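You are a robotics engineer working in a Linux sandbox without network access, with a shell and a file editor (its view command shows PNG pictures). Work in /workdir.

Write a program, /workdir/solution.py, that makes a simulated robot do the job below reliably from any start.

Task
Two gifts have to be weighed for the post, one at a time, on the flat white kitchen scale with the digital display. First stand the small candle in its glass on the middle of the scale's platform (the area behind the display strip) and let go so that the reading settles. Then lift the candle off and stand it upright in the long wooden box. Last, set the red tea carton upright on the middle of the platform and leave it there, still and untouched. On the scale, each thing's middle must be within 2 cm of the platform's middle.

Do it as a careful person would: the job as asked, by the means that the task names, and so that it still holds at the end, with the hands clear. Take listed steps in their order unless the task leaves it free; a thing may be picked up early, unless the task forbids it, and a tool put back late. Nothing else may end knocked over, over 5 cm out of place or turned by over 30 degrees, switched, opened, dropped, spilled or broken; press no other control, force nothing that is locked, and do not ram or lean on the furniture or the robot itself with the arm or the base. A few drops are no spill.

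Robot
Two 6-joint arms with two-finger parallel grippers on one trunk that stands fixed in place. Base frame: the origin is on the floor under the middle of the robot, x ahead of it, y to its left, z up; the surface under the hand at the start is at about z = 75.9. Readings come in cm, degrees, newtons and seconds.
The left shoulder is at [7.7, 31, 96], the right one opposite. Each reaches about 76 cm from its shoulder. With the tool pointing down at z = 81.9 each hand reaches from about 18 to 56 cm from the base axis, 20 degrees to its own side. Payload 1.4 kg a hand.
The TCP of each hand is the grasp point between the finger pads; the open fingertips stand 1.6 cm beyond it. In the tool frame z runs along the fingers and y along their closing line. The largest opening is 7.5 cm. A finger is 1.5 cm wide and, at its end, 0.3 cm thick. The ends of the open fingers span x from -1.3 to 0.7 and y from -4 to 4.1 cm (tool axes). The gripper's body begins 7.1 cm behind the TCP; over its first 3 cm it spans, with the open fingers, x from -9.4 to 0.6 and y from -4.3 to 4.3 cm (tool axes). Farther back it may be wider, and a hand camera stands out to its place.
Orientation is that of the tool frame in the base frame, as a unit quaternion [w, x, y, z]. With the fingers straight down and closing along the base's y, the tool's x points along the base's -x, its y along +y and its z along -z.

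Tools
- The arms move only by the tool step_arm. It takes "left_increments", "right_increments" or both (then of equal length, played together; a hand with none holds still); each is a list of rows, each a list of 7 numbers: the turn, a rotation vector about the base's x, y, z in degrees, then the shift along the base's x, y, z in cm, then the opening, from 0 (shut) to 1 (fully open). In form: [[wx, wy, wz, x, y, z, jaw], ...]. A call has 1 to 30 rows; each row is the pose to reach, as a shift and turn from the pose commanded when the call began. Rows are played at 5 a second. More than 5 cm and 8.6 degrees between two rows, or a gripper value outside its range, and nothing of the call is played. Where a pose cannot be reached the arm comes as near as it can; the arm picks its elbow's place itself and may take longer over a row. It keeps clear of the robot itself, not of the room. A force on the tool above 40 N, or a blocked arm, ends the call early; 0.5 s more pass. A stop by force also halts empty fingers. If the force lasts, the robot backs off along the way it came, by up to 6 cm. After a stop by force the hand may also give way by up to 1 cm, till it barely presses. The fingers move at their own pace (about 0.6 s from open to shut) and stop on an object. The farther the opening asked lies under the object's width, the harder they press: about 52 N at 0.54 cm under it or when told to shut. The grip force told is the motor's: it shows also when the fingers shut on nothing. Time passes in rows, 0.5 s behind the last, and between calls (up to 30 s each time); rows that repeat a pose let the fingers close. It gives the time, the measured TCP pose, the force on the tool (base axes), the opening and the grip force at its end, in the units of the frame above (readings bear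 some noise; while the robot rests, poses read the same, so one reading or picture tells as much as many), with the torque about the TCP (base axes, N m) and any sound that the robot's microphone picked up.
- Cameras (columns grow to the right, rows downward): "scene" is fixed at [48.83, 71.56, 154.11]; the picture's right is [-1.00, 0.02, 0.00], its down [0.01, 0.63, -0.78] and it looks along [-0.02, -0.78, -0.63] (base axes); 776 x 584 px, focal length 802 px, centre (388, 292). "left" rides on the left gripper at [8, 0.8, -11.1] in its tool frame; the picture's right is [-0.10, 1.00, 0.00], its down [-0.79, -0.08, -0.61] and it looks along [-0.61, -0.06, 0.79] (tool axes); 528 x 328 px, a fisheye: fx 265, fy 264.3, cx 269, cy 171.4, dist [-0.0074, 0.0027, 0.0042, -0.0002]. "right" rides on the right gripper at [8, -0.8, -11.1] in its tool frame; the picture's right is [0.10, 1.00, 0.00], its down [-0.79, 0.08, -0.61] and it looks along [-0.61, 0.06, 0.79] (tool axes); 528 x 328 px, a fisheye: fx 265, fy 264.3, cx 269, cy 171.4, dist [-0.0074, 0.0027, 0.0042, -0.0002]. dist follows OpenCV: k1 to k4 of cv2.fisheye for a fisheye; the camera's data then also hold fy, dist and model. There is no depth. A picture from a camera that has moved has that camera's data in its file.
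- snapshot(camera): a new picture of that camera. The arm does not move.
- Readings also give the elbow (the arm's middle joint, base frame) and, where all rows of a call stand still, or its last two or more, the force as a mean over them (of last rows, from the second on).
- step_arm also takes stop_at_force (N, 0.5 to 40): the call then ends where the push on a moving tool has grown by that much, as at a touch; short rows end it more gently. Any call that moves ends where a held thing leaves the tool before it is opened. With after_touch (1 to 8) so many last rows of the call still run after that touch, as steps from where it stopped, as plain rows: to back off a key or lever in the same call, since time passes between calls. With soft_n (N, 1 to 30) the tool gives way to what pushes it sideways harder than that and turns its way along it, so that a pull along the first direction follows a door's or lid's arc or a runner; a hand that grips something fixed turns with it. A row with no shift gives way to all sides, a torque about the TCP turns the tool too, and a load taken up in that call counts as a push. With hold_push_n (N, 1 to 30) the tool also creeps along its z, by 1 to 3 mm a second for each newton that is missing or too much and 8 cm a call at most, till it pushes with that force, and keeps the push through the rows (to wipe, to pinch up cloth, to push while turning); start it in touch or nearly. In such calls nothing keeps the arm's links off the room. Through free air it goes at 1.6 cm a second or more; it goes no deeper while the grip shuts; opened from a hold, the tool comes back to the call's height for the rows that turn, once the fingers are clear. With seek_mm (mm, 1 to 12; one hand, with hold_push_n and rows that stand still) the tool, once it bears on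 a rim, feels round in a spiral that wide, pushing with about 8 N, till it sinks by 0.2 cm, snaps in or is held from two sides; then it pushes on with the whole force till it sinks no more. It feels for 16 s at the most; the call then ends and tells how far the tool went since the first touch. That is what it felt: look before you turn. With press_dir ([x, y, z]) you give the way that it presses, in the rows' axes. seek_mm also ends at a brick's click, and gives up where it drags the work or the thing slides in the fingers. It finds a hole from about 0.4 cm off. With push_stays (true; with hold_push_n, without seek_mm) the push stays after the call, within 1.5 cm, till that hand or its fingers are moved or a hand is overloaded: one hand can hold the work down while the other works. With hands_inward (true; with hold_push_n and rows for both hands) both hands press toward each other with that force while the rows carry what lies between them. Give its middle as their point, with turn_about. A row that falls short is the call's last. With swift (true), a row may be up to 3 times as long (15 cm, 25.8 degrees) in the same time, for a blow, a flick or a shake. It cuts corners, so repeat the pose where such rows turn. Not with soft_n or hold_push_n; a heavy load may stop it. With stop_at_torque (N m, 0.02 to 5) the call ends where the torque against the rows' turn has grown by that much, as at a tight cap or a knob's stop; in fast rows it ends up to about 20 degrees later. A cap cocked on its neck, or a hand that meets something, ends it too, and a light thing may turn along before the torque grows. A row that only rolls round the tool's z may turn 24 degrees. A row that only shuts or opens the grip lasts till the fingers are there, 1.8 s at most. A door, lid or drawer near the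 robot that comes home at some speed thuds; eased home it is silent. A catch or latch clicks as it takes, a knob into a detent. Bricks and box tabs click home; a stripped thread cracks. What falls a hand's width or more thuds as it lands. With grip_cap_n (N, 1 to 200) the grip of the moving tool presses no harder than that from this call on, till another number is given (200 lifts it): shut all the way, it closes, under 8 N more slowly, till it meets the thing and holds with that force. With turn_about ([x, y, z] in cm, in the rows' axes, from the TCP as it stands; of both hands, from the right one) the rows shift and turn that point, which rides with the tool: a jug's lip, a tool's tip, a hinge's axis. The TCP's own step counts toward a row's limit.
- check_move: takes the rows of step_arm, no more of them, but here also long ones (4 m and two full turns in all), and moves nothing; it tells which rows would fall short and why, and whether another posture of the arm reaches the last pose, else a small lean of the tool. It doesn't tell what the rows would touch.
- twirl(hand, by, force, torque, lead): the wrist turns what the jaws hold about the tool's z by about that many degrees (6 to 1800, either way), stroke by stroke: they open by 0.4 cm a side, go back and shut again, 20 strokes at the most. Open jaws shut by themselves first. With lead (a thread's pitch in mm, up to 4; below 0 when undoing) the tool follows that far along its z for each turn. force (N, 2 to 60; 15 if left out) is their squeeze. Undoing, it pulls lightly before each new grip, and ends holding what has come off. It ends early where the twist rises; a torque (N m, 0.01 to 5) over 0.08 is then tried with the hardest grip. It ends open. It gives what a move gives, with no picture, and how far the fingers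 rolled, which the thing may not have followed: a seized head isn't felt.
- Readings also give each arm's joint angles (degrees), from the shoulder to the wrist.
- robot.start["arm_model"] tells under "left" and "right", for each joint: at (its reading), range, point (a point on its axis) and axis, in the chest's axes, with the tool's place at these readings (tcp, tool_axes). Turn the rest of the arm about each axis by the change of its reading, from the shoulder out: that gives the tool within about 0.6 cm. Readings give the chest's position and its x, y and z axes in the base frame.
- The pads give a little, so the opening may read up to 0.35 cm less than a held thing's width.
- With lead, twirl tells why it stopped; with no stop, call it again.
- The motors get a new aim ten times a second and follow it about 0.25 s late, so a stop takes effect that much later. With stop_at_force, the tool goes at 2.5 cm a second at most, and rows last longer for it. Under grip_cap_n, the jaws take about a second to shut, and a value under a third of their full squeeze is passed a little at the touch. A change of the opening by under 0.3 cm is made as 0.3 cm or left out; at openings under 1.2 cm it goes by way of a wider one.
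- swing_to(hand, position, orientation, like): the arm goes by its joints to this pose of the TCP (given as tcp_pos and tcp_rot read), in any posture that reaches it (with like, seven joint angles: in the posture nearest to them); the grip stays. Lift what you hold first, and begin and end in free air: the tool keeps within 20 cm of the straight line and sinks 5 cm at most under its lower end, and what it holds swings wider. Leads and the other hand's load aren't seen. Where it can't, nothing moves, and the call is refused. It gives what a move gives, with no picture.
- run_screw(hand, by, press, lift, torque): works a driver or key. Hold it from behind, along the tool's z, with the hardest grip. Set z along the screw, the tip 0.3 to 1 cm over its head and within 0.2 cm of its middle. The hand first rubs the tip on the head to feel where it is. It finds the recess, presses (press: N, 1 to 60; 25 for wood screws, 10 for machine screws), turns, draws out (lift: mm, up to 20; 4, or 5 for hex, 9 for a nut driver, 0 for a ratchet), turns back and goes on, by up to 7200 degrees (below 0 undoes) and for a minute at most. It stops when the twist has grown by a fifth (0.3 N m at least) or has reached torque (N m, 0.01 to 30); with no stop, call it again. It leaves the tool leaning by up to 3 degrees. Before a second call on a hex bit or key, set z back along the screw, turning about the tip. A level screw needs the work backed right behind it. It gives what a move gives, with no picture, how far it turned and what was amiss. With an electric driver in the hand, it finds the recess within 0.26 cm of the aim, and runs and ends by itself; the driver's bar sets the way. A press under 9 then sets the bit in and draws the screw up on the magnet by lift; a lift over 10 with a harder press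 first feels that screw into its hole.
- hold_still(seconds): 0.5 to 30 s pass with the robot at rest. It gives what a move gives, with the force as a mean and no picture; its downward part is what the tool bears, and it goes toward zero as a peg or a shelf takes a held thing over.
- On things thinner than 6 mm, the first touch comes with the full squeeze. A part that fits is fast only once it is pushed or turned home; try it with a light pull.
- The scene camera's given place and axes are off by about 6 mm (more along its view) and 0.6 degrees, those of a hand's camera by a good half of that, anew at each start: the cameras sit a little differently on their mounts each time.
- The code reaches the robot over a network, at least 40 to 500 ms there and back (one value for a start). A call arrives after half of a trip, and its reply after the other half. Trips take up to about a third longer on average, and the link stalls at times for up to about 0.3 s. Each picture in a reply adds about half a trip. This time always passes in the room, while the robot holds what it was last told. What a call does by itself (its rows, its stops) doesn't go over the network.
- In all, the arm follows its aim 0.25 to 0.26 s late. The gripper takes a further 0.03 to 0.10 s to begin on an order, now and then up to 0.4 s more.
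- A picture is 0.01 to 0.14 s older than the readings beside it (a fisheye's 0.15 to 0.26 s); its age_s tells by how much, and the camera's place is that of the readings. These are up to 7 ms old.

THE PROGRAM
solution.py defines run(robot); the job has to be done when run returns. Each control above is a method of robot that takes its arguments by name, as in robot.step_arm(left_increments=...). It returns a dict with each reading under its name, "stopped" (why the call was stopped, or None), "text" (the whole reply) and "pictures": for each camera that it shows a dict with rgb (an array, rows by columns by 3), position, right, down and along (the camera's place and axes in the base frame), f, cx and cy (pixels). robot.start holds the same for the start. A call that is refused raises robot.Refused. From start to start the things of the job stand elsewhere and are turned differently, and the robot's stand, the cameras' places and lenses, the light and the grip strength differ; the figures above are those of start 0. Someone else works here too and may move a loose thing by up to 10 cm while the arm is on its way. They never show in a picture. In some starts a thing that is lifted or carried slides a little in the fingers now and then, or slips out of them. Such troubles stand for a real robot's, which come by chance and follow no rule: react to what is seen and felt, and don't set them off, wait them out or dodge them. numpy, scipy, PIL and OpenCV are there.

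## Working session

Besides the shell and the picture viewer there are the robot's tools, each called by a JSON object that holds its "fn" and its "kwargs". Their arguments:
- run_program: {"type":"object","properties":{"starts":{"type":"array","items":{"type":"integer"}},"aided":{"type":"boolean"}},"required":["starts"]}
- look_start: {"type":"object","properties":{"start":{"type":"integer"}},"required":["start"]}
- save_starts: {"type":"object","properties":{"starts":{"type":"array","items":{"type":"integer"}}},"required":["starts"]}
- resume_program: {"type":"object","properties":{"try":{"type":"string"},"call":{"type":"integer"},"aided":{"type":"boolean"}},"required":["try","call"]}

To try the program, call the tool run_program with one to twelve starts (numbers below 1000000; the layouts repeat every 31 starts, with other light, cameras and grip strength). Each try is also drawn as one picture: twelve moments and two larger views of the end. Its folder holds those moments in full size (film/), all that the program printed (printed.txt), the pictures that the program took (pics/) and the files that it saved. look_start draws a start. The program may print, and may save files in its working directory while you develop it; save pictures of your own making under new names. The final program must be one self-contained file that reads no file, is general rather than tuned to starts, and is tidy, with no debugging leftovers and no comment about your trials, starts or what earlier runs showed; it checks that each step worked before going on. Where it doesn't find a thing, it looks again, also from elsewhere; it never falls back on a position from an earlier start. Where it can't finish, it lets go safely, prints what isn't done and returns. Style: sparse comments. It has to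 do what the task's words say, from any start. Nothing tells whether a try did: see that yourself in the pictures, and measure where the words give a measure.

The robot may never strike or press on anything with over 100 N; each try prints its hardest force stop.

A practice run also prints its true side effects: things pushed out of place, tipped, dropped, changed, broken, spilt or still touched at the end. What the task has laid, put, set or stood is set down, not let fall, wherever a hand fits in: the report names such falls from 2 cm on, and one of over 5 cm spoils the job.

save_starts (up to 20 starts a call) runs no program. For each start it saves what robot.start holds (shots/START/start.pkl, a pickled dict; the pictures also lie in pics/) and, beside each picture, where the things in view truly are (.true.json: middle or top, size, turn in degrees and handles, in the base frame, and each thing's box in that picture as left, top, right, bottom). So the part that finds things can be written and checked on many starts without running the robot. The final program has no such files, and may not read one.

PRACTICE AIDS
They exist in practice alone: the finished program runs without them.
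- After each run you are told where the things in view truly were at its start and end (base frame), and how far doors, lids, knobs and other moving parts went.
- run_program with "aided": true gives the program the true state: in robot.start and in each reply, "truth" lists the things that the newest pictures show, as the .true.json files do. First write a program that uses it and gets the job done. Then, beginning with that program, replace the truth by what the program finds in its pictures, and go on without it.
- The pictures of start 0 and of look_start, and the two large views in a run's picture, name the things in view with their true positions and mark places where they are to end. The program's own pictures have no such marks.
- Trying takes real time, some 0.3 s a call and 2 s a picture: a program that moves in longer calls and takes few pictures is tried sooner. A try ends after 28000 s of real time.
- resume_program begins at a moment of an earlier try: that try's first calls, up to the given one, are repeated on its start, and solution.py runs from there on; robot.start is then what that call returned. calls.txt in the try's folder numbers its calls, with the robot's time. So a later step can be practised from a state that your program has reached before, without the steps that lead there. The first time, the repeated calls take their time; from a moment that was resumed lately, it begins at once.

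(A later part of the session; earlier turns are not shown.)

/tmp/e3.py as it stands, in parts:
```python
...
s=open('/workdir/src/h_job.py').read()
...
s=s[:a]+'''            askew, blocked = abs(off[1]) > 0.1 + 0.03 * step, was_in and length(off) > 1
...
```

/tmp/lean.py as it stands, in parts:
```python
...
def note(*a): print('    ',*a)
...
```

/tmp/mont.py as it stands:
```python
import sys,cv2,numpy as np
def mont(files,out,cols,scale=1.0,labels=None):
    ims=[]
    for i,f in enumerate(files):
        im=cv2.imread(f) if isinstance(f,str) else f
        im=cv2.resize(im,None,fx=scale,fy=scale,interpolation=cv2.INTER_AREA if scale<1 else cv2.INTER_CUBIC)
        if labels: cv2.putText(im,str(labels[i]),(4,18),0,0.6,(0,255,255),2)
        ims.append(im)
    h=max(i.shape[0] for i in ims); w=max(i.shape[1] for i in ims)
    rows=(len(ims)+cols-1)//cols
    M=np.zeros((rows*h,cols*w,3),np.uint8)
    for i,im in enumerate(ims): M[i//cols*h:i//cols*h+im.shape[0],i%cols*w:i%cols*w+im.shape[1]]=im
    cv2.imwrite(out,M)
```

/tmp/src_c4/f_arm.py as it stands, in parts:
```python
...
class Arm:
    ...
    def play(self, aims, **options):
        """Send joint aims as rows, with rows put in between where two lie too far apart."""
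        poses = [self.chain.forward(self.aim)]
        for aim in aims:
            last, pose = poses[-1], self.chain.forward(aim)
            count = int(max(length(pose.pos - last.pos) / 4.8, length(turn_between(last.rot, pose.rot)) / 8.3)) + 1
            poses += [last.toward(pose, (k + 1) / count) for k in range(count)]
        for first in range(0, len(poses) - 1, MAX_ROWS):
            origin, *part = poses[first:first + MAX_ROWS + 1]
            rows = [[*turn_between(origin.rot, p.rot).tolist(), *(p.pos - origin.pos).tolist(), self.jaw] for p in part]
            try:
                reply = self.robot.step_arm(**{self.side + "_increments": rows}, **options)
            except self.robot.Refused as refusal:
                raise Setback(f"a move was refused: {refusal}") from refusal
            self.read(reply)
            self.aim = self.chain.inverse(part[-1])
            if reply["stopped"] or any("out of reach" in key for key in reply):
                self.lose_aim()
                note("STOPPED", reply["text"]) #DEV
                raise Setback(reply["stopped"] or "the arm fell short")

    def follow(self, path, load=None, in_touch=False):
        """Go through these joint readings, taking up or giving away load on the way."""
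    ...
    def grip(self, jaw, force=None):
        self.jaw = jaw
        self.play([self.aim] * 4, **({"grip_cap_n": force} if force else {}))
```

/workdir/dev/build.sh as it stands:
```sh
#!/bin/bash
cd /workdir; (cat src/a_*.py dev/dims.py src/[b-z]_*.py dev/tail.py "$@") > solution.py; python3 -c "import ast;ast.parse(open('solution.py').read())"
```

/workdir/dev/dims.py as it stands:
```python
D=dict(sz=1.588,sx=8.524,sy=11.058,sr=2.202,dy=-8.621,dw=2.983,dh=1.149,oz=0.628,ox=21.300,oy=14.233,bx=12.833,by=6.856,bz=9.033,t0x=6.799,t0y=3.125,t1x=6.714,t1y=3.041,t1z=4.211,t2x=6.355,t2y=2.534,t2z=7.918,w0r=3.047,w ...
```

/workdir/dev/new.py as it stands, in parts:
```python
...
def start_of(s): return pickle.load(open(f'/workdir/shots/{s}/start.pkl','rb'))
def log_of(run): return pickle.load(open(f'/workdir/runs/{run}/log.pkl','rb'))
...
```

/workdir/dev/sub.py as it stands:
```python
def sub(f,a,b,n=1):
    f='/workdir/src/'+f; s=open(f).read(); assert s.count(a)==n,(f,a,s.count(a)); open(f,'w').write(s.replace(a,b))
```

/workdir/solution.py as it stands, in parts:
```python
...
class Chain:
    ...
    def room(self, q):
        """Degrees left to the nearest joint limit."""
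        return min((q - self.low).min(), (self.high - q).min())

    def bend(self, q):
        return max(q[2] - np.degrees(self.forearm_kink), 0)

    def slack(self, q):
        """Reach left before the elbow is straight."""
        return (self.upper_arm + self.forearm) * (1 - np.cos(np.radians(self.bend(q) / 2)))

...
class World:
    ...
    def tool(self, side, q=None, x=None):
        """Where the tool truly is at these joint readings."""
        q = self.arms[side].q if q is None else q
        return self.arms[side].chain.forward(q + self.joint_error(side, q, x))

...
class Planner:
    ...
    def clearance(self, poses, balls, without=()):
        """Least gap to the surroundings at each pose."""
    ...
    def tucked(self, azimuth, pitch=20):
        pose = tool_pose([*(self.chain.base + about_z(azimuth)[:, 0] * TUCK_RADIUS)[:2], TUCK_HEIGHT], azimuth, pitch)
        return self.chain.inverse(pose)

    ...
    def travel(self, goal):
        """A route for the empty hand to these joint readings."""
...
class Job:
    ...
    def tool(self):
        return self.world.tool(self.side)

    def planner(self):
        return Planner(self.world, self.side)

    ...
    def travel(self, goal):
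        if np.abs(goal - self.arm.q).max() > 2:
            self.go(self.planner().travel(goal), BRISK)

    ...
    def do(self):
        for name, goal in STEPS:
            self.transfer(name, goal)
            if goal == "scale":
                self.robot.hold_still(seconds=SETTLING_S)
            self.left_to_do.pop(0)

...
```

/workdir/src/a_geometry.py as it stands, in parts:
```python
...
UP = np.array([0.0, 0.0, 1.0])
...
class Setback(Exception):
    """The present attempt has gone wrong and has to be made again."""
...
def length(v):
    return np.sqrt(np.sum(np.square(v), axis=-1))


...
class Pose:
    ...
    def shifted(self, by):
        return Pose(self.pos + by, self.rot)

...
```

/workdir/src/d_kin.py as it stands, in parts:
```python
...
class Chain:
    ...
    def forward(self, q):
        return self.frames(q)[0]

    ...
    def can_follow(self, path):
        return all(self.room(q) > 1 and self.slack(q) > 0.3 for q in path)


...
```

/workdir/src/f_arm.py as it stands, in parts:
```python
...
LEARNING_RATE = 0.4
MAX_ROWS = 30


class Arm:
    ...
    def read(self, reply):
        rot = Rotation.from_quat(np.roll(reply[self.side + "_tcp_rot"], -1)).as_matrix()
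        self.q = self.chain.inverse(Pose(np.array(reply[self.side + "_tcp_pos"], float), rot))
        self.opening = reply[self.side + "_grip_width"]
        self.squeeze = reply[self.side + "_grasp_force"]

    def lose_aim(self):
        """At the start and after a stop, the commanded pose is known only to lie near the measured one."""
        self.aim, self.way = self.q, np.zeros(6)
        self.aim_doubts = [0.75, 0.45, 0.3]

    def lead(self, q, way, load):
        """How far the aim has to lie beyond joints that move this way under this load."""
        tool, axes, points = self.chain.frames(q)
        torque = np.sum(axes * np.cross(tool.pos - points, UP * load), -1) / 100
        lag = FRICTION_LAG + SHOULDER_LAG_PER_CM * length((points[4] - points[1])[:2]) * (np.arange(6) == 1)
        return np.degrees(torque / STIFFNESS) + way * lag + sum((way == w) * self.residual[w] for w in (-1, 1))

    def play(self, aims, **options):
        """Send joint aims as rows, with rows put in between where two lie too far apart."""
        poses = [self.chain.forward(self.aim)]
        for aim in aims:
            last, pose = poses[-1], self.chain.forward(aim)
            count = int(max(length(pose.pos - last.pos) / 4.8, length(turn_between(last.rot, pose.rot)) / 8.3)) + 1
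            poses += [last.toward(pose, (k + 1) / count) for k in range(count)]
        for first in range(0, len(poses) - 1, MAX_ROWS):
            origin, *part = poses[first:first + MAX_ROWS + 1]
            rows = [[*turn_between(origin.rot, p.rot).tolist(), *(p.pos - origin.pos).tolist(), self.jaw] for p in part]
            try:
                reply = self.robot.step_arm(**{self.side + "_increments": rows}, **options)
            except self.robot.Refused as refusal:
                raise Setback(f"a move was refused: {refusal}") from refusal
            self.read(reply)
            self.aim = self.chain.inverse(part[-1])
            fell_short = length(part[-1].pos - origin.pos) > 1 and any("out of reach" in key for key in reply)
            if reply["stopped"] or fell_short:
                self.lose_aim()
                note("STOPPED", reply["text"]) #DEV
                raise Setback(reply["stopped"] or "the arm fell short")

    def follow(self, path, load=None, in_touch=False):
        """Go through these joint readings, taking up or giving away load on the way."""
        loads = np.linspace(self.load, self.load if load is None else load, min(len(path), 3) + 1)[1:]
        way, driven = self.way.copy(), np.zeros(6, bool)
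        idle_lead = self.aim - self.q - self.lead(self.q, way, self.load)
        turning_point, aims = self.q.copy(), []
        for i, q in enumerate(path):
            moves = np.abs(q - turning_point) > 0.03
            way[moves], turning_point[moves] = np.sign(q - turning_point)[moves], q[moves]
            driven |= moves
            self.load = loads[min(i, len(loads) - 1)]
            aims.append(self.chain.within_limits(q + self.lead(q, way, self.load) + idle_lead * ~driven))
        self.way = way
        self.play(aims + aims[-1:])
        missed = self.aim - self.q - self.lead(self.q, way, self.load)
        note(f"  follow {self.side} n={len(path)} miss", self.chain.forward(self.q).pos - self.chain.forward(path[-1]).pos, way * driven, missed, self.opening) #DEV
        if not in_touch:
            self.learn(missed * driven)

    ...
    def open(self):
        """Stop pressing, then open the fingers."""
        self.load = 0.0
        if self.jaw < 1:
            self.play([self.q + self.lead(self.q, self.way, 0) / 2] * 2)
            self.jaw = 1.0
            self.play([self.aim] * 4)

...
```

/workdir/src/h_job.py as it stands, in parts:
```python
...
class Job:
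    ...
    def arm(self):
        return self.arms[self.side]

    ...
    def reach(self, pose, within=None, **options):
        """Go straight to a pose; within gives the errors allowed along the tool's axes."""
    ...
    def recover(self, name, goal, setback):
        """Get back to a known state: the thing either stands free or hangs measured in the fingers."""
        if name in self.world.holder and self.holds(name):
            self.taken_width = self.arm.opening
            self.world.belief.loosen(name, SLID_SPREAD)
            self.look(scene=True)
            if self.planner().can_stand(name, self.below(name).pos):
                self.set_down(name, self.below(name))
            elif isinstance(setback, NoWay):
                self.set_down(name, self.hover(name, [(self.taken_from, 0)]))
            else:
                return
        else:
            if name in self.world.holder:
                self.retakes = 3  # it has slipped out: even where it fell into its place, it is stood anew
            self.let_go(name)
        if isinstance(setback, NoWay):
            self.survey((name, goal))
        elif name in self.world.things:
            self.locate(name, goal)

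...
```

```bash
cd /workdir && python3 - <<'E'
exec(open('dev/sub.py').read())
sub('f_arm.py','''        missed = self.aim - self.q - self.lead(self.q, way, self.load)
''','''        if length(self.chain.forward(self.q).pos - self.chain.forward(path[-1]).pos) > LARGEST_MISS:
            self.play([self.q] * 2)
            raise Setback("the arm is held back")
        missed = self.aim - self.q - self.lead(self.q, way, self.load)
''')
sub('f_arm.py','''MAX_ROWS = 30
''','''LARGEST_MISS = 3.5
MAX_ROWS = 30
''')
E
cat > /tmp/drop3.py <<'E'
import random
DROPPED = set()
_set_down = Job.set_down
def set_down(self, name, target):
    key = len(self.left_to_do)
    if key in DROPPED or key != 2: return _set_down(self, name, target)
    DROPPED.add(key)
    pose = target.shifted(-target.rot @ self.world.grip(name).pos)
    self.reach(pose.shifted(random.SystemRandom().uniform(3, 9) * UP))
    self.arm.jaw = 1.0; self.arm.play([self.arm.aim] * 4)
    r = self.robot.snapshot(camera="scene"); t = TRUTH.get(name)
    print("DROP", name, "from", self.world.pose(name).pos.round(1), "to", t and (t[0], t[2], t[3] == len(LOG) - 1))
    raise Setback("dropped")
Job.set_down = set_down
E
dev/build.sh /tmp/drop3.py && echo ok
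```

```text
ok
```

{"fn": "run_program", "kwargs": {"starts": [1,4,10,13,24,30], "aided": true}}

```text
start 1: the program ran to its end; ended at 703 s after 204 calls; force stops 0; side effects: jar candle tipped; jar candle was dropped, not set down; jar candle was let fall 8 cm into its place; picture: runs/016_start1/film.png
truly, at the start (base frame, cm): jar candle middle [71.2, -16.8, 80.1], turned 135.0 degrees; kitchen scale pan top [57.1, 2.3, 77.8], turned -135.0 degrees; peg box top [67.6, 29.0, 76.7], turned -37.0 degrees; tea box middle [41.0, -9.9, 79.9], turned 135.0 degrees; kitchen scale tare button middle [45.9, 5.7, 77.9], slid to -0.0 (shut 0.0, open 0.2); kitchen scale middle [55.9, 3.5, 76.9], turned -135.0 degrees; peg box middle [67.6, 29.0, 80.5], turned -37.0 degrees; table pepper shaker middle [60.0, -21.8, 81.0], turned 135.0 degrees; table salt shaker middle [63.3, -26.5, 81.0], turned 135.0 degrees
truly, at the end (base frame, cm): jar candle middle [71.5, 24.5, 80.0], turned -138.0 degrees; kitchen scale pan top [57.1, 2.3, 77.8], turned -135.0 degrees; tea box middle [41.0, -9.9, 79.9], turned 135.0 degrees
truly, parts that move: kitchen scale tare button slides from 0 (shut) to 2 (open) mm: -0 at the start, -0 to -0 on the way, -0 at the end; table lamp switch turns from 0 (shut) to 50 (open) degrees: 50 at the start, 50 to 50 on the way, 50 at the end
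Setback: stopped in row 6 (left hand): the held thing left the tool; the commanded pose is now the measured one
Setback: stopped in row 6 (left hand): the held thing left the tool; the commanded pose is now the measured one
DROP candle from [66.  31.1 85.3] to (array([71.5, 24.5, 80. ]), 92, True)
Setback: dropped
Setback: the candle is not where it was
Setback: the candle cannot be found
Setback: the candle cannot be found
Setback: the candle cannot be found
Giving up: the candle cannot be found
Not done: the candle in the box
Not done: the carton on the scale
calls 205 cpu 581

start 4: the program ran to its end; ended at 250 s after 115 calls; force stops 0; side effects: none; picture: runs/016_start4/film.png
truly, at the start (base frame, cm): jar candle middle [76.9, 11.1, 80.1], turned -135.0 degrees; kitchen scale pan top [57.8, -3.0, 77.8], turned -45.0 degrees; peg box top [31.2, 11.6, 76.7], turned -29.0 degrees; tea box middle [70.0, -19.1, 79.9], turned -135.0 degrees; peg box middle [31.2, 11.6, 80.5], turned -29.0 degrees; kitchen scale tare button middle [54.4, -14.2, 77.9], slid to -0.0 (shut 0.0, open 0.2); kitchen scale middle [56.6, -4.2, 76.9], turned -45.0 degrees; wad of napkins middle [76.2, 22.7, 83.6], turned -95.0 degrees; wad of napkins middle [77.9, 22.2, 84.0], turned -95.0 degrees; napkin holder middle [77.1, 22.6, 81.8], turned -95.0 degrees
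truly, at the end (base frame, cm): jar candle middle [31.1, 11.3, 80.0], turned -166.0 degrees; kitchen scale pan top [57.8, -3.0, 77.8], turned -45.0 degrees; tea box middle [58.1, -2.8, 81.7], turned -152.0 degrees
truly, parts that move: kitchen scale tare button slides from 0 (shut) to 2 (open) mm: -0 at the start, -0 to -0 on the way, -0 at the end; table lamp switch turns from 0 (shut) to 50 (open) degrees: 50 at the start, 50 to 50 on the way, 50 at the end
DROP candle from [30.3 11.7 84.6] to (array([30.7, 11.4, 80. ]), 0, True)
Setback: dropped
calls 116 cpu 84

start 10: the program ran to its end; ended at 162 s after 66 calls; force stops 0; side effects: none; picture: runs/016_start10/film.png
truly, at the start (base frame, cm): jar candle middle [71.2, -16.8, 80.1], turned 135.0 degrees; kitchen scale pan top [57.1, 2.3, 77.8], turned -135.0 degrees; tea box middle [41.0, -9.9, 79.9], turned 135.0 degrees; kitchen scale tare button middle [45.9, 5.7, 77.9], slid to -0.0 (shut 0.0, open 0.2); kitchen scale middle [55.9, 3.5, 76.9], turned -135.0 degrees
truly, at the end (base frame, cm): jar candle middle [69.1, 26.4, 80.0], turned 151.0 degrees; kitchen scale pan top [57.1, 2.3, 77.8], turned -135.0 degrees; tea box middle [41.0, -9.9, 79.9], turned 135.0 degrees; peg box middle [72.0, 27.2, 80.5], turned 39.0 degrees; kitchen scale middle [55.9, 3.5, 76.9], turned -135.0 degrees; kitchen scale tare button middle [45.9, 5.7, 77.9], slid to -0.0 (shut 0.0, open 0.2); wad of napkins middle [82.8, -16.1, 83.6], turned 175.0 degrees
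truly, parts that move: kitchen scale tare button slides from 0 (shut) to 2 (open) mm: -0 at the start, -0 to -0 on the way, -0 at the end; table lamp switch turns from 0 (shut) to 50 (open) degrees: 50 at the start, 50 to 50 on the way, 50 at the end
DROP candle from [69.7 25.2 79.6] to (array([69.1, 26.4, 80. ]), 0, True)
Setback: dropped
Setback: there is no free way for the arm
Setback: there is no free way for the arm
Setback: there is no free way for the arm
Giving up: there is no free way for the arm
Not done: the candle in the box
Not done: the carton on the scale
calls 67 cpu 63

start 13: the program ran to its end; ended at 251 s after 115 calls; force stops 0; side effects: jar candle was dropped, not set down; jar candle was let fall 5 cm into its place; picture: runs/016_start13/film.png
truly, at the start (base frame, cm): jar candle middle [73.3, 7.6, 80.1], turned -135.0 degrees; kitchen scale pan top [54.3, -6.5, 77.8], turned -45.0 degrees; peg box top [32.0, 5.2, 76.7], turned 134.0 degrees; tea box middle [66.5, -22.6, 79.9], turned -135.0 degrees; peg box middle [32.0, 5.2, 80.5], turned 134.0 degrees; kitchen scale tare button middle [50.8, -17.7, 77.9], slid to -0.0 (shut 0.0, open 0.2); kitchen scale middle [53.0, -7.8, 76.9], turned -45.0 degrees; wad of napkins middle [72.7, 19.2, 83.6], turned -95.0 degrees; wad of napkins middle [74.3, 18.6, 84.0], turned -95.0 degrees; napkin holder middle [73.5, 19.1, 81.8], turned -95.0 degrees
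truly, at the end (base frame, cm): jar candle middle [31.8, 4.9, 80.0], turned 178.0 degrees; kitchen scale pan top [54.3, -6.5, 77.8], turned -45.0 degrees; tea box middle [54.8, -6.1, 81.7], turned -155.0 degrees
truly, parts that move: kitchen scale tare button slides from 0 (shut) to 2 (open) mm: -0 at the start, -0 to -0 on the way, -0 at the end; table lamp switch turns from 0 (shut) to 50 (open) degrees: 50 at the start, 50 to 50 on the way, 50 at the end
DROP candle from [31.7  5.  82.2] to (array([31.4,  4.7, 80. ]), 0, True)
Setback: dropped
calls 116 cpu 85

start 24: the program ran to its end; ended at 315 s after 133 calls; force stops 0; side effects: none; picture: runs/016_start24/film.png
truly, at the start (base frame, cm): jar candle middle [71.2, -16.8, 80.1], turned 135.0 degrees; kitchen scale pan top [57.1, 2.3, 77.8], turned -135.0 degrees; peg box top [67.6, 32.4, 76.7], turned 57.0 degrees; tea box middle [41.0, -9.9, 79.9], turned 135.0 degrees; kitchen scale tare button middle [45.9, 5.7, 77.9], slid to -0.0 (shut 0.0, open 0.2); kitchen scale middle [55.9, 3.5, 76.9], turned -135.0 degrees; table pepper shaker middle [60.0, -21.8, 81.0], turned 135.0 degrees; table salt shaker middle [63.3, -26.5, 81.0], turned 135.0 degrees
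truly, at the end (base frame, cm): jar candle middle [66.0, 30.0, 80.0], turned -176.0 degrees; kitchen scale pan top [57.1, 2.3, 77.8], turned -135.0 degrees; peg box top [67.6, 32.4, 76.7], turned 57.0 degrees; tea box middle [57.4, 2.1, 81.7], turned 152.0 degrees
truly, parts that move: kitchen scale tare button slides from 0 (shut) to 2 (open) mm: -0 at the start, -0 to -0 on the way, -0 at the end; table lamp switch turns from 0 (shut) to 50 (open) degrees: 50 at the start, 50 to 50 on the way, 50 at the end
DROP candle from [66.  29.5 79.8] to (array([66.1, 30.2, 80. ]), 0, True)
Setback: dropped
Setback: the candle does not sit in the fingers
calls 134 cpu 94

start 30: the program ran to its end; ended at 373 s after 187 calls; force stops 0; side effects: jar candle was dropped, not set down; jar candle was let fall 6 cm into its place; picture: runs/016_start30/film.png
truly, at the start (base frame, cm): jar candle middle [73.3, 7.6, 80.1], turned -135.0 degrees; kitchen scale pan top [54.3, -6.5, 77.8], turned -45.0 degrees; peg box top [30.0, 10.6, 76.7], turned 128.0 degrees; tea box middle [66.5, -22.6, 79.9], turned -135.0 degrees; kitchen scale tare button middle [50.8, -17.7, 77.9], slid to -0.0 (shut 0.0, open 0.2); peg box middle [30.0, 10.6, 80.5], turned 128.0 degrees; kitchen scale middle [53.0, -7.8, 76.9], turned -45.0 degrees
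truly, at the end (base frame, cm): jar candle middle [30.2, 10.5, 80.0], turned 154.0 degrees; kitchen scale pan top [54.3, -6.5, 77.8], turned -45.0 degrees; tea box middle [54.5, -6.5, 81.7], turned -154.0 degrees
truly, parts that move: kitchen scale tare button slides from 0 (shut) to 2 (open) mm: -0 at the start, -0 to -0 on the way, -0 at the end; table lamp switch turns from 0 (shut) to 50 (open) degrees: 50 at the start, 50 to 50 on the way, 50 at the end
DROP candle from [29.8 10.3 85.4] to (array([30. , 10.4, 80. ]), 0, True)
Setback: dropped
Setback: stopped in row 7 (right hand): the held thing left the tool; the commanded pose is now the measured one
Setback: stopped in row 7 (right hand): the held thing left the tool; the commanded pose is now the measured one
Setback: stopped in row 7 (right hand): the held thing left the tool; the commanded pose is now the measured one
Setback: the carton does not sit in the fingers
calls 188 cpu 128
```

```bash
cd /workdir && python3 dev/ev.py runs/016_start4 runs/016_start13 runs/016_start30 runs/016_start24 2>&1 | grep -v "find scale" | cut -c1-150; grep -E "^\[(5[5-9]|6[0-9]) " runs/016_start10/dev.txt | grep -vE "scale true|carton true" | cut -c1-200
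```

```text
== 016_start4
   35 candle on scale, off by 0.4
   59 step_arm candle [31.1, 11.5, 87.7] -> [30.7, 11.4, 80.0] dyaw 0.0 tilt 0 
   60 AGAIN dropped
   85 MOVED box [  0.59  30.38  11.54 150.32] [  0.7   30.38  11.92 150.  ]
   110 carton on scale, off by 0.4
== 016_start13
   34 candle on scale, off by 0.6
   57 step_arm candle [31.5, 4.9, 85.4] -> [31.4, 4.7, 80.0] dyaw 0.0 tilt 0 
   58 AGAIN dropped
   61 MOVED box [  0.6   31.88   5.18 134.22] [  0.68  31.88   5.18 134.2 ]
   85 MOVED box [  0.65  31.93   5.15 134.04] [  0.74  31.93   5.3  134.2 ]
   110 carton on scale, off by 0.6
== 016_start30
   34 candle on scale, off by 0.1
   57 step_arm candle [29.8, 10.4, 88.4] -> [30.0, 10.4, 80.0] dyaw -1.0 tilt 0 
   57 SOUND thud
   58 AGAIN dropped
   75 step_arm candle [29.8, 10.1, 82.4] -> [29.4, 12.1, 80.0] dyaw -19.0 tilt 0 
   75 AGAIN stopped in row 7 (right hand): the held thing left the tool; the commanded pose is now the measured one
   79 MOVED candle [-0.07 30.01 11.75  0.  ] [ 0.4  29.18 11.98  0.  ]
   95 step_arm candle [29.2, 11.8, 82.1] -> [30.4, 10.0, 80.0] dyaw 5.0 tilt 0 
   95 AGAIN stopped in row 7 (right hand): the held thing left the tool; the commanded pose is now the measured one
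   99 MOVED candle [ 0.15 30.34 10.63  0.  ] [ 0.42 30.16 10.08  0.  ]
   122 MOVED box [  0.63  29.79  10.4  127.41] [  0.73  29.79  10.32 127.38]
   136 step_arm carton [65.6, -22.7, 81.2] -> [61.6, -17.8, 81.0] dyaw 9.0 tilt 26 
   136 AGAIN stopped in row 7 (right hand): the held thing left the tool; the commanded pose is now the measured one
   137 step_arm carton [61.6, -17.8, 81.0] -> [61.5, -17.3, 80.7] dyaw -3.0 tilt 16 
   138 step_arm carton [61.5, -17.3, 80.7] -> [62.6, -18.2, 79.9] dyaw 0.0 tilt 0 
   141 MOVED carton [ -0.01  61.93 -16.77  37.44] [  0.71  62.23 -18.34  50.  ]
   154 AGAIN the carton does not sit in the fingers
   182 carton on scale, off by 0.2
== 016_start24
   34 candle on scale, off by 0.4
   57 step_arm candle [66.0, 30.0, 82.7] -> [66.1, 30.2, 80.0] dyaw 0.0 tilt 0 
   58 AGAIN dropped
   65 step_arm candle [66.1, 30.2, 80.0] -> [62.1, 26.9, 80.0] dyaw 1.0 tilt 0 
   70 step_arm candle [62.1, 26.9, 80.0] -> [62.5, 26.9, 80.0] dyaw -4.0 tilt 0 
   74 step_arm candle [62.8, 26.8, 80.0] -> [65.1, 27.2, 80.0] dyaw 30.0 tilt 1 
   74 AGAIN the candle does not sit in the fingers
   79 MOVED candle [-0.04 65.45 30.18  0.  ] [ 0.27 64.78 26.85  0.  ]
   128 carton on scale, off by 0.4
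[55 t144]   follow left n=5 miss [ 0.14  0.32 -0.41] [-1. -1.  1.  1. -1. -1.] [ 0.36 -0.56  0.37 -0.43  0.03  0.04] 6.9
[57 t144]  view 22 left scale:0.62/0.3 box:0.68/0.3 carton:0.70/0.3 tray:0.54/0.3 lamp:0.64/0.5 shaker:0.55/1.0 second:0.50/0.3 candle:0.77/0.9
[57 t144]  view 23 scene scale:0.85/0.6 box:0.73/1.0 carton:0.71/0.9 tray:0.79/0.4 lamp:0.41/1.0 napkin:0.46/1.0 candle:0.54/0.7
[57 t144]     box true [72.  27.2 80.5] tilt 0 err [ 0.54 -0.23 -0.01] yaw -1.4 
[57 t144]     candle true [56.7  2.9 82.5] tilt 1 err [ 0.35 -0.06  0.04] yaw 0.0 [-0.02  0.13  0.07 -0.01 -0.02  0.03]
[57 t144]   routes [45.6  50.62 46.64 46.77 51.48 50.08 50.78 54.84 53.92]
[58 t152]   follow left n=21 miss [ 0.22  0.18 -0.26] [-1.  1. -1.  1. -1. -1.] [-0.08 -1.09  1.89 -0.89 -1.19 -0.37] 6.9
[60 t152]  view 24 left scale:0.76/0.2 box:0.80/0.3 tray:0.60/0.3 lamp:0.75/0.9 shaker:0.72/1.0 second:0.84/0.7 napkin:0.64/0.6 candle:0.45/0.9
[60 t152]  view 25 scene scale:0.79/1.0 box:0.72/0.9 carton:0.71/0.9 tray:0.77/0.4 lamp:0.43/1.0 napkin:0.46/1.0
[60 t152]     box true [72.  27.2 80.5] tilt 0 err [ 0.55 -0.23 -0.02] yaw -1.2 
[60 t152]     candle true [69.6 25.4 90.2] tilt 1 err [ 0.58 -0.22 -0.01] yaw 0.0 [-0.    0.25  0.02  0.03 -0.02 -0.03]
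[61 t158]   follow left n=11 miss [ 0.05  0.1  -0.09] [-1.  1.  1. -1. -1. -1.] [ 0.05 -0.59  1.16 -0.97 -0.2   0.05] 6.9
[63 t159] AGAIN dropped
[63 t159]   routes [  9.17 102.36    inf 325.2    8.81   8.63    inf   7.93]
[64 t162]   follow left n=7 miss [-0.05 -0.06  0.78] [-0.  1. -1.  1. -0.  1.] [ -0.04  -7.67  17.94 -12.46  -1.41  -0.28] 7.5
[66 t162]  view 26 left scale:0.76/0.2 box:0.80/0.4 carton:0.74/0.1 tray:0.55/0.5 lamp:0.75/0.9 shaker:0.71/1.0 second:0.85/0.7 napkin:0.62/0.9
[66 t162]  view 27 scene scale:0.79/1.0 box:0.71/1.0 carton:0.71/0.9 tray:0.79/0.4 lamp:0.41/1.0 napkin:0.45/1.0 candle:0.83/0.4
[66 t162]     box true [72.  27.2 80.5] tilt 0 err [ 0.46 -0.26 -0.02] yaw -1.2 
[66 t162]     candle true [69.1 26.4 80. ] tilt 0 err [ 0.51 -0.3   0.  ] yaw 0.0 
[66 t162] plan candle (np.float64(20.762830947973374), Grasp(side='left', yaw=np.float64(-40.99934327073389), pitch=50, hold=(5.2, 0), slope=65))
[66 t162]   routes [inf inf inf inf inf inf inf inf inf inf inf inf inf inf inf inf]
[66 t162] AGAIN there is no free way for the arm
[66 t162]   routes [inf inf inf inf inf inf inf inf inf inf inf inf inf inf inf inf]
[66 t162] AGAIN there is no free way for the arm
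[66 t162]   routes [inf inf inf inf inf inf inf inf inf inf inf inf inf inf inf inf]
[66 t162] AGAIN there is no free way for the arm
[66 t162]   routes [inf inf inf inf inf inf inf inf inf inf inf inf inf inf inf inf]
```

```bash
cd /workdir && python3 - <<'E'
exec(open('/workdir/dev/new.py').read())
for run in ('016_start13','016_start4'):
    L=log_of(run); print(run)
    for i in range(55,92):
        k,r=L[i]
        t=[t for t in r.get('truth',[]) if t['name']=='jar candle']
        if k!='snapshot': print(i,k,r.get('time_s'),r.get('right_tcp_pos'),r.get('right_grip_width'),r.get('right_grasp_force'),t and (t[0]['centre'],t[0]['tilt']))
E
```

```text
016_start13
56 step_arm 142.5 [31.55, 4.63, 86.64] 6.86 35.3 ([31.5, 4.9, 85.4], 1)
57 step_arm 144.1 [31.62, 4.78, 86.67] 7.5 0.2 ([31.4, 4.7, 80.0], 0)
59 step_arm 147.5 [28.77, 1.18, 96.88] 7.5 0.0 ([31.4, 4.7, 80.0], 0)
62 step_arm 164.0 [28.06, 1.22, 90.99] 7.5 0.1 ([31.4, 4.7, 80.0], 0)
65 step_arm 167.6 [29.57, 2.73, 86.68] 7.5 0.0 ([31.4, 4.7, 80.0], 0)
67 step_arm 170.4 [30.55, 3.56, 83.71] 7.5 0.0 ([31.4, 4.7, 80.0], 0)
69 step_arm 173.0 [31.59, 4.69, 81.0] 7.5 0.2 ([31.4, 4.7, 80.0], 0)
71 step_arm 175.4 [31.69, 4.8, 81.05] 6.85 34.3 ([31.4, 4.7, 80.0], 0)
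72 step_arm 177.4 [31.48, 4.61, 83.57] 6.85 34.7 ([31.2, 4.5, 82.4], 0)
75 step_arm 182.0 [32.46, 5.44, 91.51] 6.85 35.0 ([32.1, 5.4, 90.4], 0)
78 step_arm 187.3 [32.23, 5.21, 81.34] 6.85 34.5 ([31.9, 5.2, 80.3], 1)
79 step_arm 188.3 [32.48, 5.6, 81.75] 6.85 34.7 ([32.2, 5.5, 80.6], 0)
80 step_arm 189.9 [32.23, 5.05, 80.98] 6.85 34.8 ([31.9, 5.1, 80.0], 0)
81 step_arm 190.9 [32.24, 5.01, 81.03] 6.85 34.6 ([31.9, 5.0, 80.0], 0)
82 step_arm 192.7 [32.24, 4.99, 81.01] 7.5 0.1 ([31.9, 5.0, 80.0], 0)
83 step_arm 195.9 [28.82, 2.2, 91.43] 7.5 0.0 ([31.8, 4.9, 80.0], 0)
86 step_arm 202.3 [61.61, -28.03, 89.48] 7.5 0.1 ([31.8, 4.9, 80.0], 0)
89 step_arm 206.3 [63.79, -25.79, 85.24] 7.5 0.0 ([31.8, 4.9, 80.0], 0)
91 step_arm 209.1 [65.44, -24.18, 83.39] 7.5 0.2 ([31.8, 4.9, 80.0], 0)
016_start4
55 step_arm 141.7 [30.6, 12.64, 92.57] 6.9 33.8 ([31.2, 11.3, 89.7], 0)
58 step_arm 145.3 [30.42, 12.85, 90.37] 6.9 34.1 ([31.1, 11.5, 87.7], 0)
59 step_arm 146.9 [30.52, 13.04, 90.45] 7.49 0.1 ([30.7, 11.4, 80.0], 0)
63 step_arm 162.9 [27.82, 8.84, 92.33] 7.49 0.0 ([30.7, 11.4, 80.0], 0)
66 step_arm 166.7 [28.9, 10.93, 87.9] 7.49 0.0 ([30.7, 11.4, 80.0], 0)
68 step_arm 169.3 [29.32, 11.9, 85.06] 7.49 0.0 ([30.7, 11.4, 80.0], 0)
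70 step_arm 172.0 [30.13, 13.05, 82.3] 7.49 0.1 ([30.7, 11.4, 80.0], 0)
72 step_arm 174.2 [30.15, 13.1, 82.29] 6.86 33.8 ([30.7, 11.4, 80.0], 0)
73 step_arm 176.2 [29.93, 12.68, 84.66] 6.86 34.3 ([30.4, 11.0, 82.2], 0)
76 step_arm 180.3 [30.5, 13.05, 92.69] 6.86 34.6 ([30.8, 11.6, 90.2], 0)
79 step_arm 186.0 [30.9, 13.33, 83.06] 6.86 34.4 ([31.3, 11.7, 80.7], 0)
80 step_arm 187.6 [30.63, 13.02, 82.19] 6.86 34.2 ([31.1, 11.3, 80.0], 0)
81 step_arm 188.6 [30.62, 13.03, 82.26] 6.86 33.8 ([31.1, 11.3, 80.0], 0)
82 step_arm 190.6 [30.59, 13.04, 82.25] 7.49 0.0 ([31.1, 11.3, 80.0], 0)
83 step_arm 193.8 [28.46, 9.04, 92.41] 7.49 0.1 ([31.1, 11.3, 80.0], 0)
86 step_arm 202.0 [64.28, -24.79, 89.54] 7.49 0.1 ([31.1, 11.3, 80.0], 0)
89 step_arm 206.1 [66.6, -22.31, 85.57] 7.49 0.0 ([31.1, 11.3, 80.0], 0)
91 step_arm 209.0 [68.57, -20.63, 83.95] 7.49 0.1 ([31.1, 11.3, 80.0], 0)
```

```bash
cd /workdir && cat > /tmp/r10.py <<'E'
import os; os.environ["OMP_NUM_THREADS"]=os.environ["OPENBLAS_NUM_THREADS"]="1"
import sys,pickle,numpy as np,random
run='016_start10'; L=pickle.load(open(f'/workdir/runs/{run}/log.pkl','rb')); os.makedirs('/tmp/rp',exist_ok=True); os.chdir('/tmp/rp')
G={}; exec(compile(open(f'/workdir/runs/{run}/solution.py').read(),'sol','exec'),G)
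class Fake:
    start=L[0][1]; Refused=KeyError; i=0
    def __getattr__(s,k):
        def call(**kw):
            Fake.i+=1; assert L[Fake.i][0]==k,(Fake.i,k); return L[Fake.i][1]
        return call
job=G['Job'](G['Spy'](Fake()))
try: job.do()
except G['Setback'] as e: print(e,Fake.i)
P=job.planner(); ch=P.chain; q=job.arm.q; print(q,ch.slack(q),ch.bend(q),ch.room(q), job.tool().pos)
rc=G['Planner'].route_cost
def route_cost(s,path,balls):
    poses=[s.world.tool(s.side,q) for q in path]; gaps=s.clearance(poses,balls)
    print(len(path),'slack %.2f room %.1f'%(min(ch.slack(q) for q in path),min(ch.room(q) for q in path)),gaps[:8].round(1),gaps.min().round(1),gaps[-1].round(1)); return rc(s,path,balls)
G['Planner'].route_cost=route_cost
try: P.travel(P.tucked(55))
except G['Setback'] as e: print(e)
for i in (61,62,64): print(L[i][1]['left_tcp_pos'],L[i][1]['left_joint angles'])
E
python3 /tmp/r10.py 2>&1 | tail -24
```

```text
Setback: the arm fell short
Traceback (most recent call last):
  File "/tmp/r10.py", line 12, in <module>
    try: job.do()
         ~~~~~~^^
  File "sol", line 1680, in do
  File "sol", line 1670, in transfer
  File "sol", line 1642, in recover
  File "sol", line 1620, in let_go
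  File "sol", line 1104, in open
  File "sol", line 1048, in play
  File "sol", line 1722, in call
  File "/tmp/r10.py", line 9, in call
    Fake.i+=1; assert L[Fake.i][0]==k,(Fake.i,k); return L[Fake.i][1]
                      ^^^^^^^^^^^^^^^
AssertionError: (63, 'step_arm')
```

```bash
cd /workdir && python3 - <<'E'
exec(open('/workdir/dev/new.py').read())
L=log_of('016_start10')
for i in (58,61,62,64):
    r=L[i][1]; print(i,[k for k in r if 'reach' in k],[r[k] for k in r if 'reach' in k],r['left_tcp_pos'],r['left_joint angles'],np.round(r['kw']['left_increments'][-1],2))
E
```

```text
58 [] [] [69.88, 25.46, 92.12] [-4.7, 66.3, 0.0, 30.3, 38.9, 46.6, -31.4] [  1.15   0.46 -14.37  12.47  22.77   6.44   0.  ]
61 [] [] [69.93, 25.49, 85.38] [-4.9, 66.9, 0.0, 44.7, 23.8, 45.7, -31.7] [-0.25 -0.52 -0.3   0.22  0.06 -6.92  0.  ]
62 ['left hand out of reach, approached as far as the arm can'] ["row 1 (row 1: the arm can't take that pose from this posture; short by 0.0 cm and 3.0 degrees)"] [69.54, 25.49, 84.8] [-4.9, 67.1, 0.0, 45.0, 24.7, 46.1, -31.7] [0. 0. 0. 0. 0. 0. 1.]
64 [] [] [69.45, 25.44, 91.1] [-4.9, 73.6, 0.0, 16.7, 48.4, 45.9, -31.2] [-0.77  4.8   0.37 -1.17 -0.12  3.62  1.  ]
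```

```bash
cd /workdir && python3 - <<'E'
exec(open('/workdir/dev/new.py').read())
import glob
print(start_of(0)['arm_model']['left']['range'])
for d in sorted(glob.glob('runs/0*_start*')):
    run=os.path.basename(d)
    if run<'007': continue
    try: L=log_of(run)
    except Exception: continue
    for i,(k,r) in enumerate(L):
        ks=[x for x in r if 'out of reach' in x]
        if ks:
            s=ks[0].split()[0]; rows=r['kw'][s+'_increments']
            print(run,i,s,r[s+'_joint angles'],len(rows),np.round(rows[-1],1),r[ks[0]][:120])
E
```

```text
[[-148.0, 173.0], [-88.0, 118.0], [0.0, 0.0], [2.0, 175.0], [-88.0, 88.0], [2.0, 178.0], [-118.0, 118.0]]
010_start28 1 left [0.3, -51.5, 0.0, 163.8, 28.2, 89.9, -16.3] 14 [-17.4  14.6  69.2  -2.8  21.1  15.5   1. ] row 1 (row 1: the arm would meet the robot's body; short by 1.0 cm and 3.0 degrees)
010_start28 2 left [0.3, -51.5, 0.0, 163.8, 28.2, 89.9, -16.3] 14 [-17.1  14.8  69.6  -3.   21.   15.5   1. ] row 1 (row 1: the arm would meet the robot's body; short by 1.0 cm and 3.0 degrees)
013_start0 129 right [16.7, 44.0, 0.0, 80.8, 19.0, 79.6, -9.8] 4 [-0. -0.  0.  0.  0.  0.  1.] row 1 (row 1: the arm can't take that pose from this posture; short by 0.0 cm and 3.0 degrees)
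013_start20 77 right [25.7, 45.0, 0.0, 72.9, 40.1, 89.8, -1.3] 4 [0. 0. 0. 0. 0. 0. 1.] row 1 (row 1: the arm can't take that pose from this posture; short by 0.0 cm and 3.0 degrees)
013_start20 119 right [10.1, 50.5, 0.0, 66.5, 29.6, 72.9, -22.4] 4 [0. 0. 0. 0. 0. 0. 1.] row 1 (row 1: the arm can't take that pose from this posture; short by 0.0 cm and 3.0 degrees)
016_start10 62 left [-4.9, 67.1, 0.0, 45.0, 24.7, 46.1, -31.7] 4 [0. 0. 0. 0. 0. 0. 1.] row 1 (row 1: the arm can't take that pose from this posture; short by 0.0 cm and 3.0 degrees)
```

```bash
cd /workdir && python3 - <<'E'
exec(open('dev/sub.py').read())
sub('d_kin.py','''        return all(self.room(q) > 1 and self.slack(q) > 0.3 for q in path)
''','''        """Whether a path keeps off the joints' limits, once it has left those at which it begins."""
        fits = [self.room(q) > 1 and self.slack(q) > 0.3 for q in path]
        return fits[-1] and fits == sorted(fits)
''')
sub('f_arm.py','''            fell_short = length(part[-1].pos - origin.pos) > 1 and any("out of reach" in key for key in reply)
            if reply["stopped"] or fell_short:
                self.lose_aim()
                note("STOPPED", reply["text"]) #DEV
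                raise Setback(reply["stopped"] or "the arm fell short")
''','''            if reply["stopped"] or any("out of reach" in key for key in reply):
                self.lose_aim()
                note("STOPPED", reply["text"]) #DEV
                if reply["stopped"] or length(part[-1].pos - origin.pos) > 1:
                    raise Setback(reply["stopped"] or "the arm fell short")
''')
sub('h_job.py','self.retakes = 3 ','self.retakes = 2 ')
E
grep -n "can_follow" src/*.py; python3 dev/ev.py runs/016_start1 | grep -v "find scale" | cut -c1-150; grep -E "^\[(6[0-9]|7[0-9]) " runs/016_start24/dev.txt | grep -vE "scale true|carton true|box true" | cut -c1-200
```

```text
src/d_kin.py:80:    def can_follow(self, path):
src/g_plan.py:172:        if not self.chain.can_follow(path):
src/h_job.py:36:        if not self.arm.chain.can_follow(path[-1:]):
== 016_start1
   36 candle on scale, off by 0.4
   52 step_arm candle [57.4, 2.4, 81.1] -> [56.8, 2.9, 81.1] dyaw -2.0 tilt 0 
   52 candle on scale, off by 0.7
   52 AGAIN stopped in row 6 (left hand): the held thing left the tool; the commanded pose is now the measured one
   57 MOVED candle [ 0.42 57.2   2.82  0.  ] [ 0.55 56.85  2.99  0.  ]
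   73 step_arm candle [56.0, 3.4, 82.6] -> [55.2, 4.6, 81.1] dyaw -1.0 tilt 0 
   73 candle on scale, off by 3.0
   73 AGAIN stopped in row 6 (left hand): the held thing left the tool; the commanded pose is now the measured one
   78 MOVED candle [-0.36 55.59  9.65  0.  ] [ 0.56 55.44  4.72  0.  ]
   96 step_arm candle [66.1, 31.0, 88.2] -> [71.5, 24.5, 80.0] dyaw 26.0 tilt 92 
   97 AGAIN dropped
   102 AGAIN the candle is not where it was
   142 AGAIN the candle cannot be found
   173 AGAIN the candle cannot be found
   204 AGAIN the candle cannot be found
[61 t168]  view 25 left scale:0.69/0.7 box:0.77/0.7 carton:0.77/0.1 tray:0.50/0.8 lamp:0.76/0.7 second:0.76/1.0 candle:0.68/0.3
[61 t168]  view 26 scene scale:0.81/1.0 box:0.73/1.0 carton:0.74/1.0 tray:0.79/0.4 lamp:0.40/0.9 second:0.88/0.6 candle:0.69/0.6
[61 t168]     candle true [66.1 30.2 80. ] tilt 0 err [-0.21 -0.43  0.  ] yaw 0.0 
[61 t168] plan candle (np.float64(2.3861122848516674), Grasp(side='left', yaw=np.float64(-30.228410405870925), pitch=40, hold=(5.2, 0), slope=65))
[61 t168]   routes [0.18 2.04 2.04 2.1  0.48 2.28 2.28 2.34  inf  inf  inf  inf  inf  inf  inf  inf]
[62 t177]   follow left n=3 miss [0.05 0.   0.09] [ 1.  1. -1.  1.  1.  1.] [ 0.06 -0.2   0.54 -0.37  0.24  0.01] 7.49
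[64 t177]  view 27 left scale:0.67/0.6 box:0.76/0.7 tray:0.50/0.8 lamp:0.76/0.8 second:0.73/1.0 candle:0.72/0.3
[64 t177]  view 28 scene scale:0.81/1.0 box:0.73/0.9 carton:0.74/1.0 tray:0.79/0.4 lamp:0.41/0.9 second:0.88/0.6 napkin:0.38/0.5 candle:0.69/0.6
[64 t177]     candle true [66.1 30.2 80. ] tilt 0 err [-0.18 -0.47  0.  ] yaw 0.0 
[64 t177] off [ 2.94 -0.16 10.74]
[65 t181]   follow left n=9 miss [0.43 0.09 0.65] [ 1.  1. -1. -1.  1.  1.] [-0.    0.08  0.88  0.11 -0.15  0.04] 7.49
[66 t182]   follow left n=1 miss [-0.01 -0.05 -0.23] [ 1.  0.  1. -0.  0.  0.] [-0.11 -0.11 -0.14  0.25 -0.29  0.05] 7.49
[67 t182]  view 29 left scale:0.63/0.3 box:0.74/0.6 tray:0.45/0.6 lamp:0.70/0.7 second:0.71/1.0 napkin:0.53/0.7
[67 t182]     candle true [62.1 26.9 80. ] tilt 0 err [3.82 2.84 0.  ] yaw 0.0 
[67 t182] off [ 1.41 -0.02  5.65]
[68 t186]   follow left n=6 miss [-0.05  0.02 -0.11] [ 1.  1. -1. -1.  0.  1.] [ 0.06  0.05 -0.34  0.26 -0.15  0.06] 7.49
[69 t186]  view 30 left scale:0.62/0.1 box:0.72/0.6 tray:0.40/0.4 lamp:0.72/0.8 second:0.74/1.0 napkin:0.51/0.6
[69 t186]     candle true [62.1 26.9 80. ] tilt 0 err [3.82 2.83 0.  ] yaw 0.0 
[69 t186] off [0.66 0.   2.83]
[70 t189]   follow left n=6 miss [-0.45  0.15 -0.38] [ 1.  1. -1. -1.  1.  1.] [ 0.23 -0.07 -0.28 -0.84  0.33  0.44] 7.49
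[71 t189]  view 31 left scale:0.75/0.0 box:0.73/0.5 lamp:0.67/0.5 second:0.70/0.6 napkin:0.51/0.4
[71 t189]     candle true [62.5 26.9 80. ] tilt 0 err [3.41 2.83 0.  ] yaw 0.0 
[71 t189] off [-0.64  0.09 -0.03]
[72 t191]   follow left n=3 miss [-0.15  0.18  0.03] [ 1. -1. -1. -1.  1.  1.] [ 0.16  0.03  0.22 -0.73  0.02  0.23] 7.49
[73 t191]  view 32 left box:0.66/0.5 lamp:0.66/0.5 second:0.73/1.0 napkin:0.47/0.5
[73 t191]     candle true [62.8 26.8 80. ] tilt 0 err [3.1  2.93 0.  ] yaw 0.0 
[73 t191] off [-0.2  -0.07  0.15]
[74 t196] AGAIN the candle does not sit in the fingers
[76 t200]   routes [ 21.81 113.43    inf 369.48  24.52  78.54  22.2   52.41]
[77 t203]   follow left n=12 miss [ 0.08 -0.09  0.1 ] [-1. -1.  1.  1. -1. -1.] [-0.12 -0.06  0.28 -0.09 -0.09 -0.23] 7.49
[79 t203] MOVED candle [-0.04 65.45 30.18  0.  ] [ 0.27 64.78 26.85  0.  ]
[79 t203]  view 33 left scale:0.68/0.7 box:0.78/0.7 tray:0.51/0.7 lamp:0.76/0.7 second:0.76/1.0 candle:0.79/0.3
[79 t203]  view 34 scene scale:0.81/1.0 box:0.72/1.0 carton:0.74/1.0 tray:0.79/0.4 lamp:0.41/0.9 second:0.88/0.7 candle:0.73/0.3
[79 t203]     candle true [65.1 27.2 80. ] tilt 0 err [-0.32 -0.35  0.  ] yaw 0.0 
[79 t203] plan candle (np.float64(3.1503917350836277), Grasp(side='left', yaw=np.float64(-48.07935819280899), pitch=40, hold=(5.2, 0), slope=65))
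[79 t203]   routes [0.48 2.22 2.22 2.28 0.54 2.4  2.4  2.46  inf  inf  inf  inf  inf  inf  inf  inf]
```

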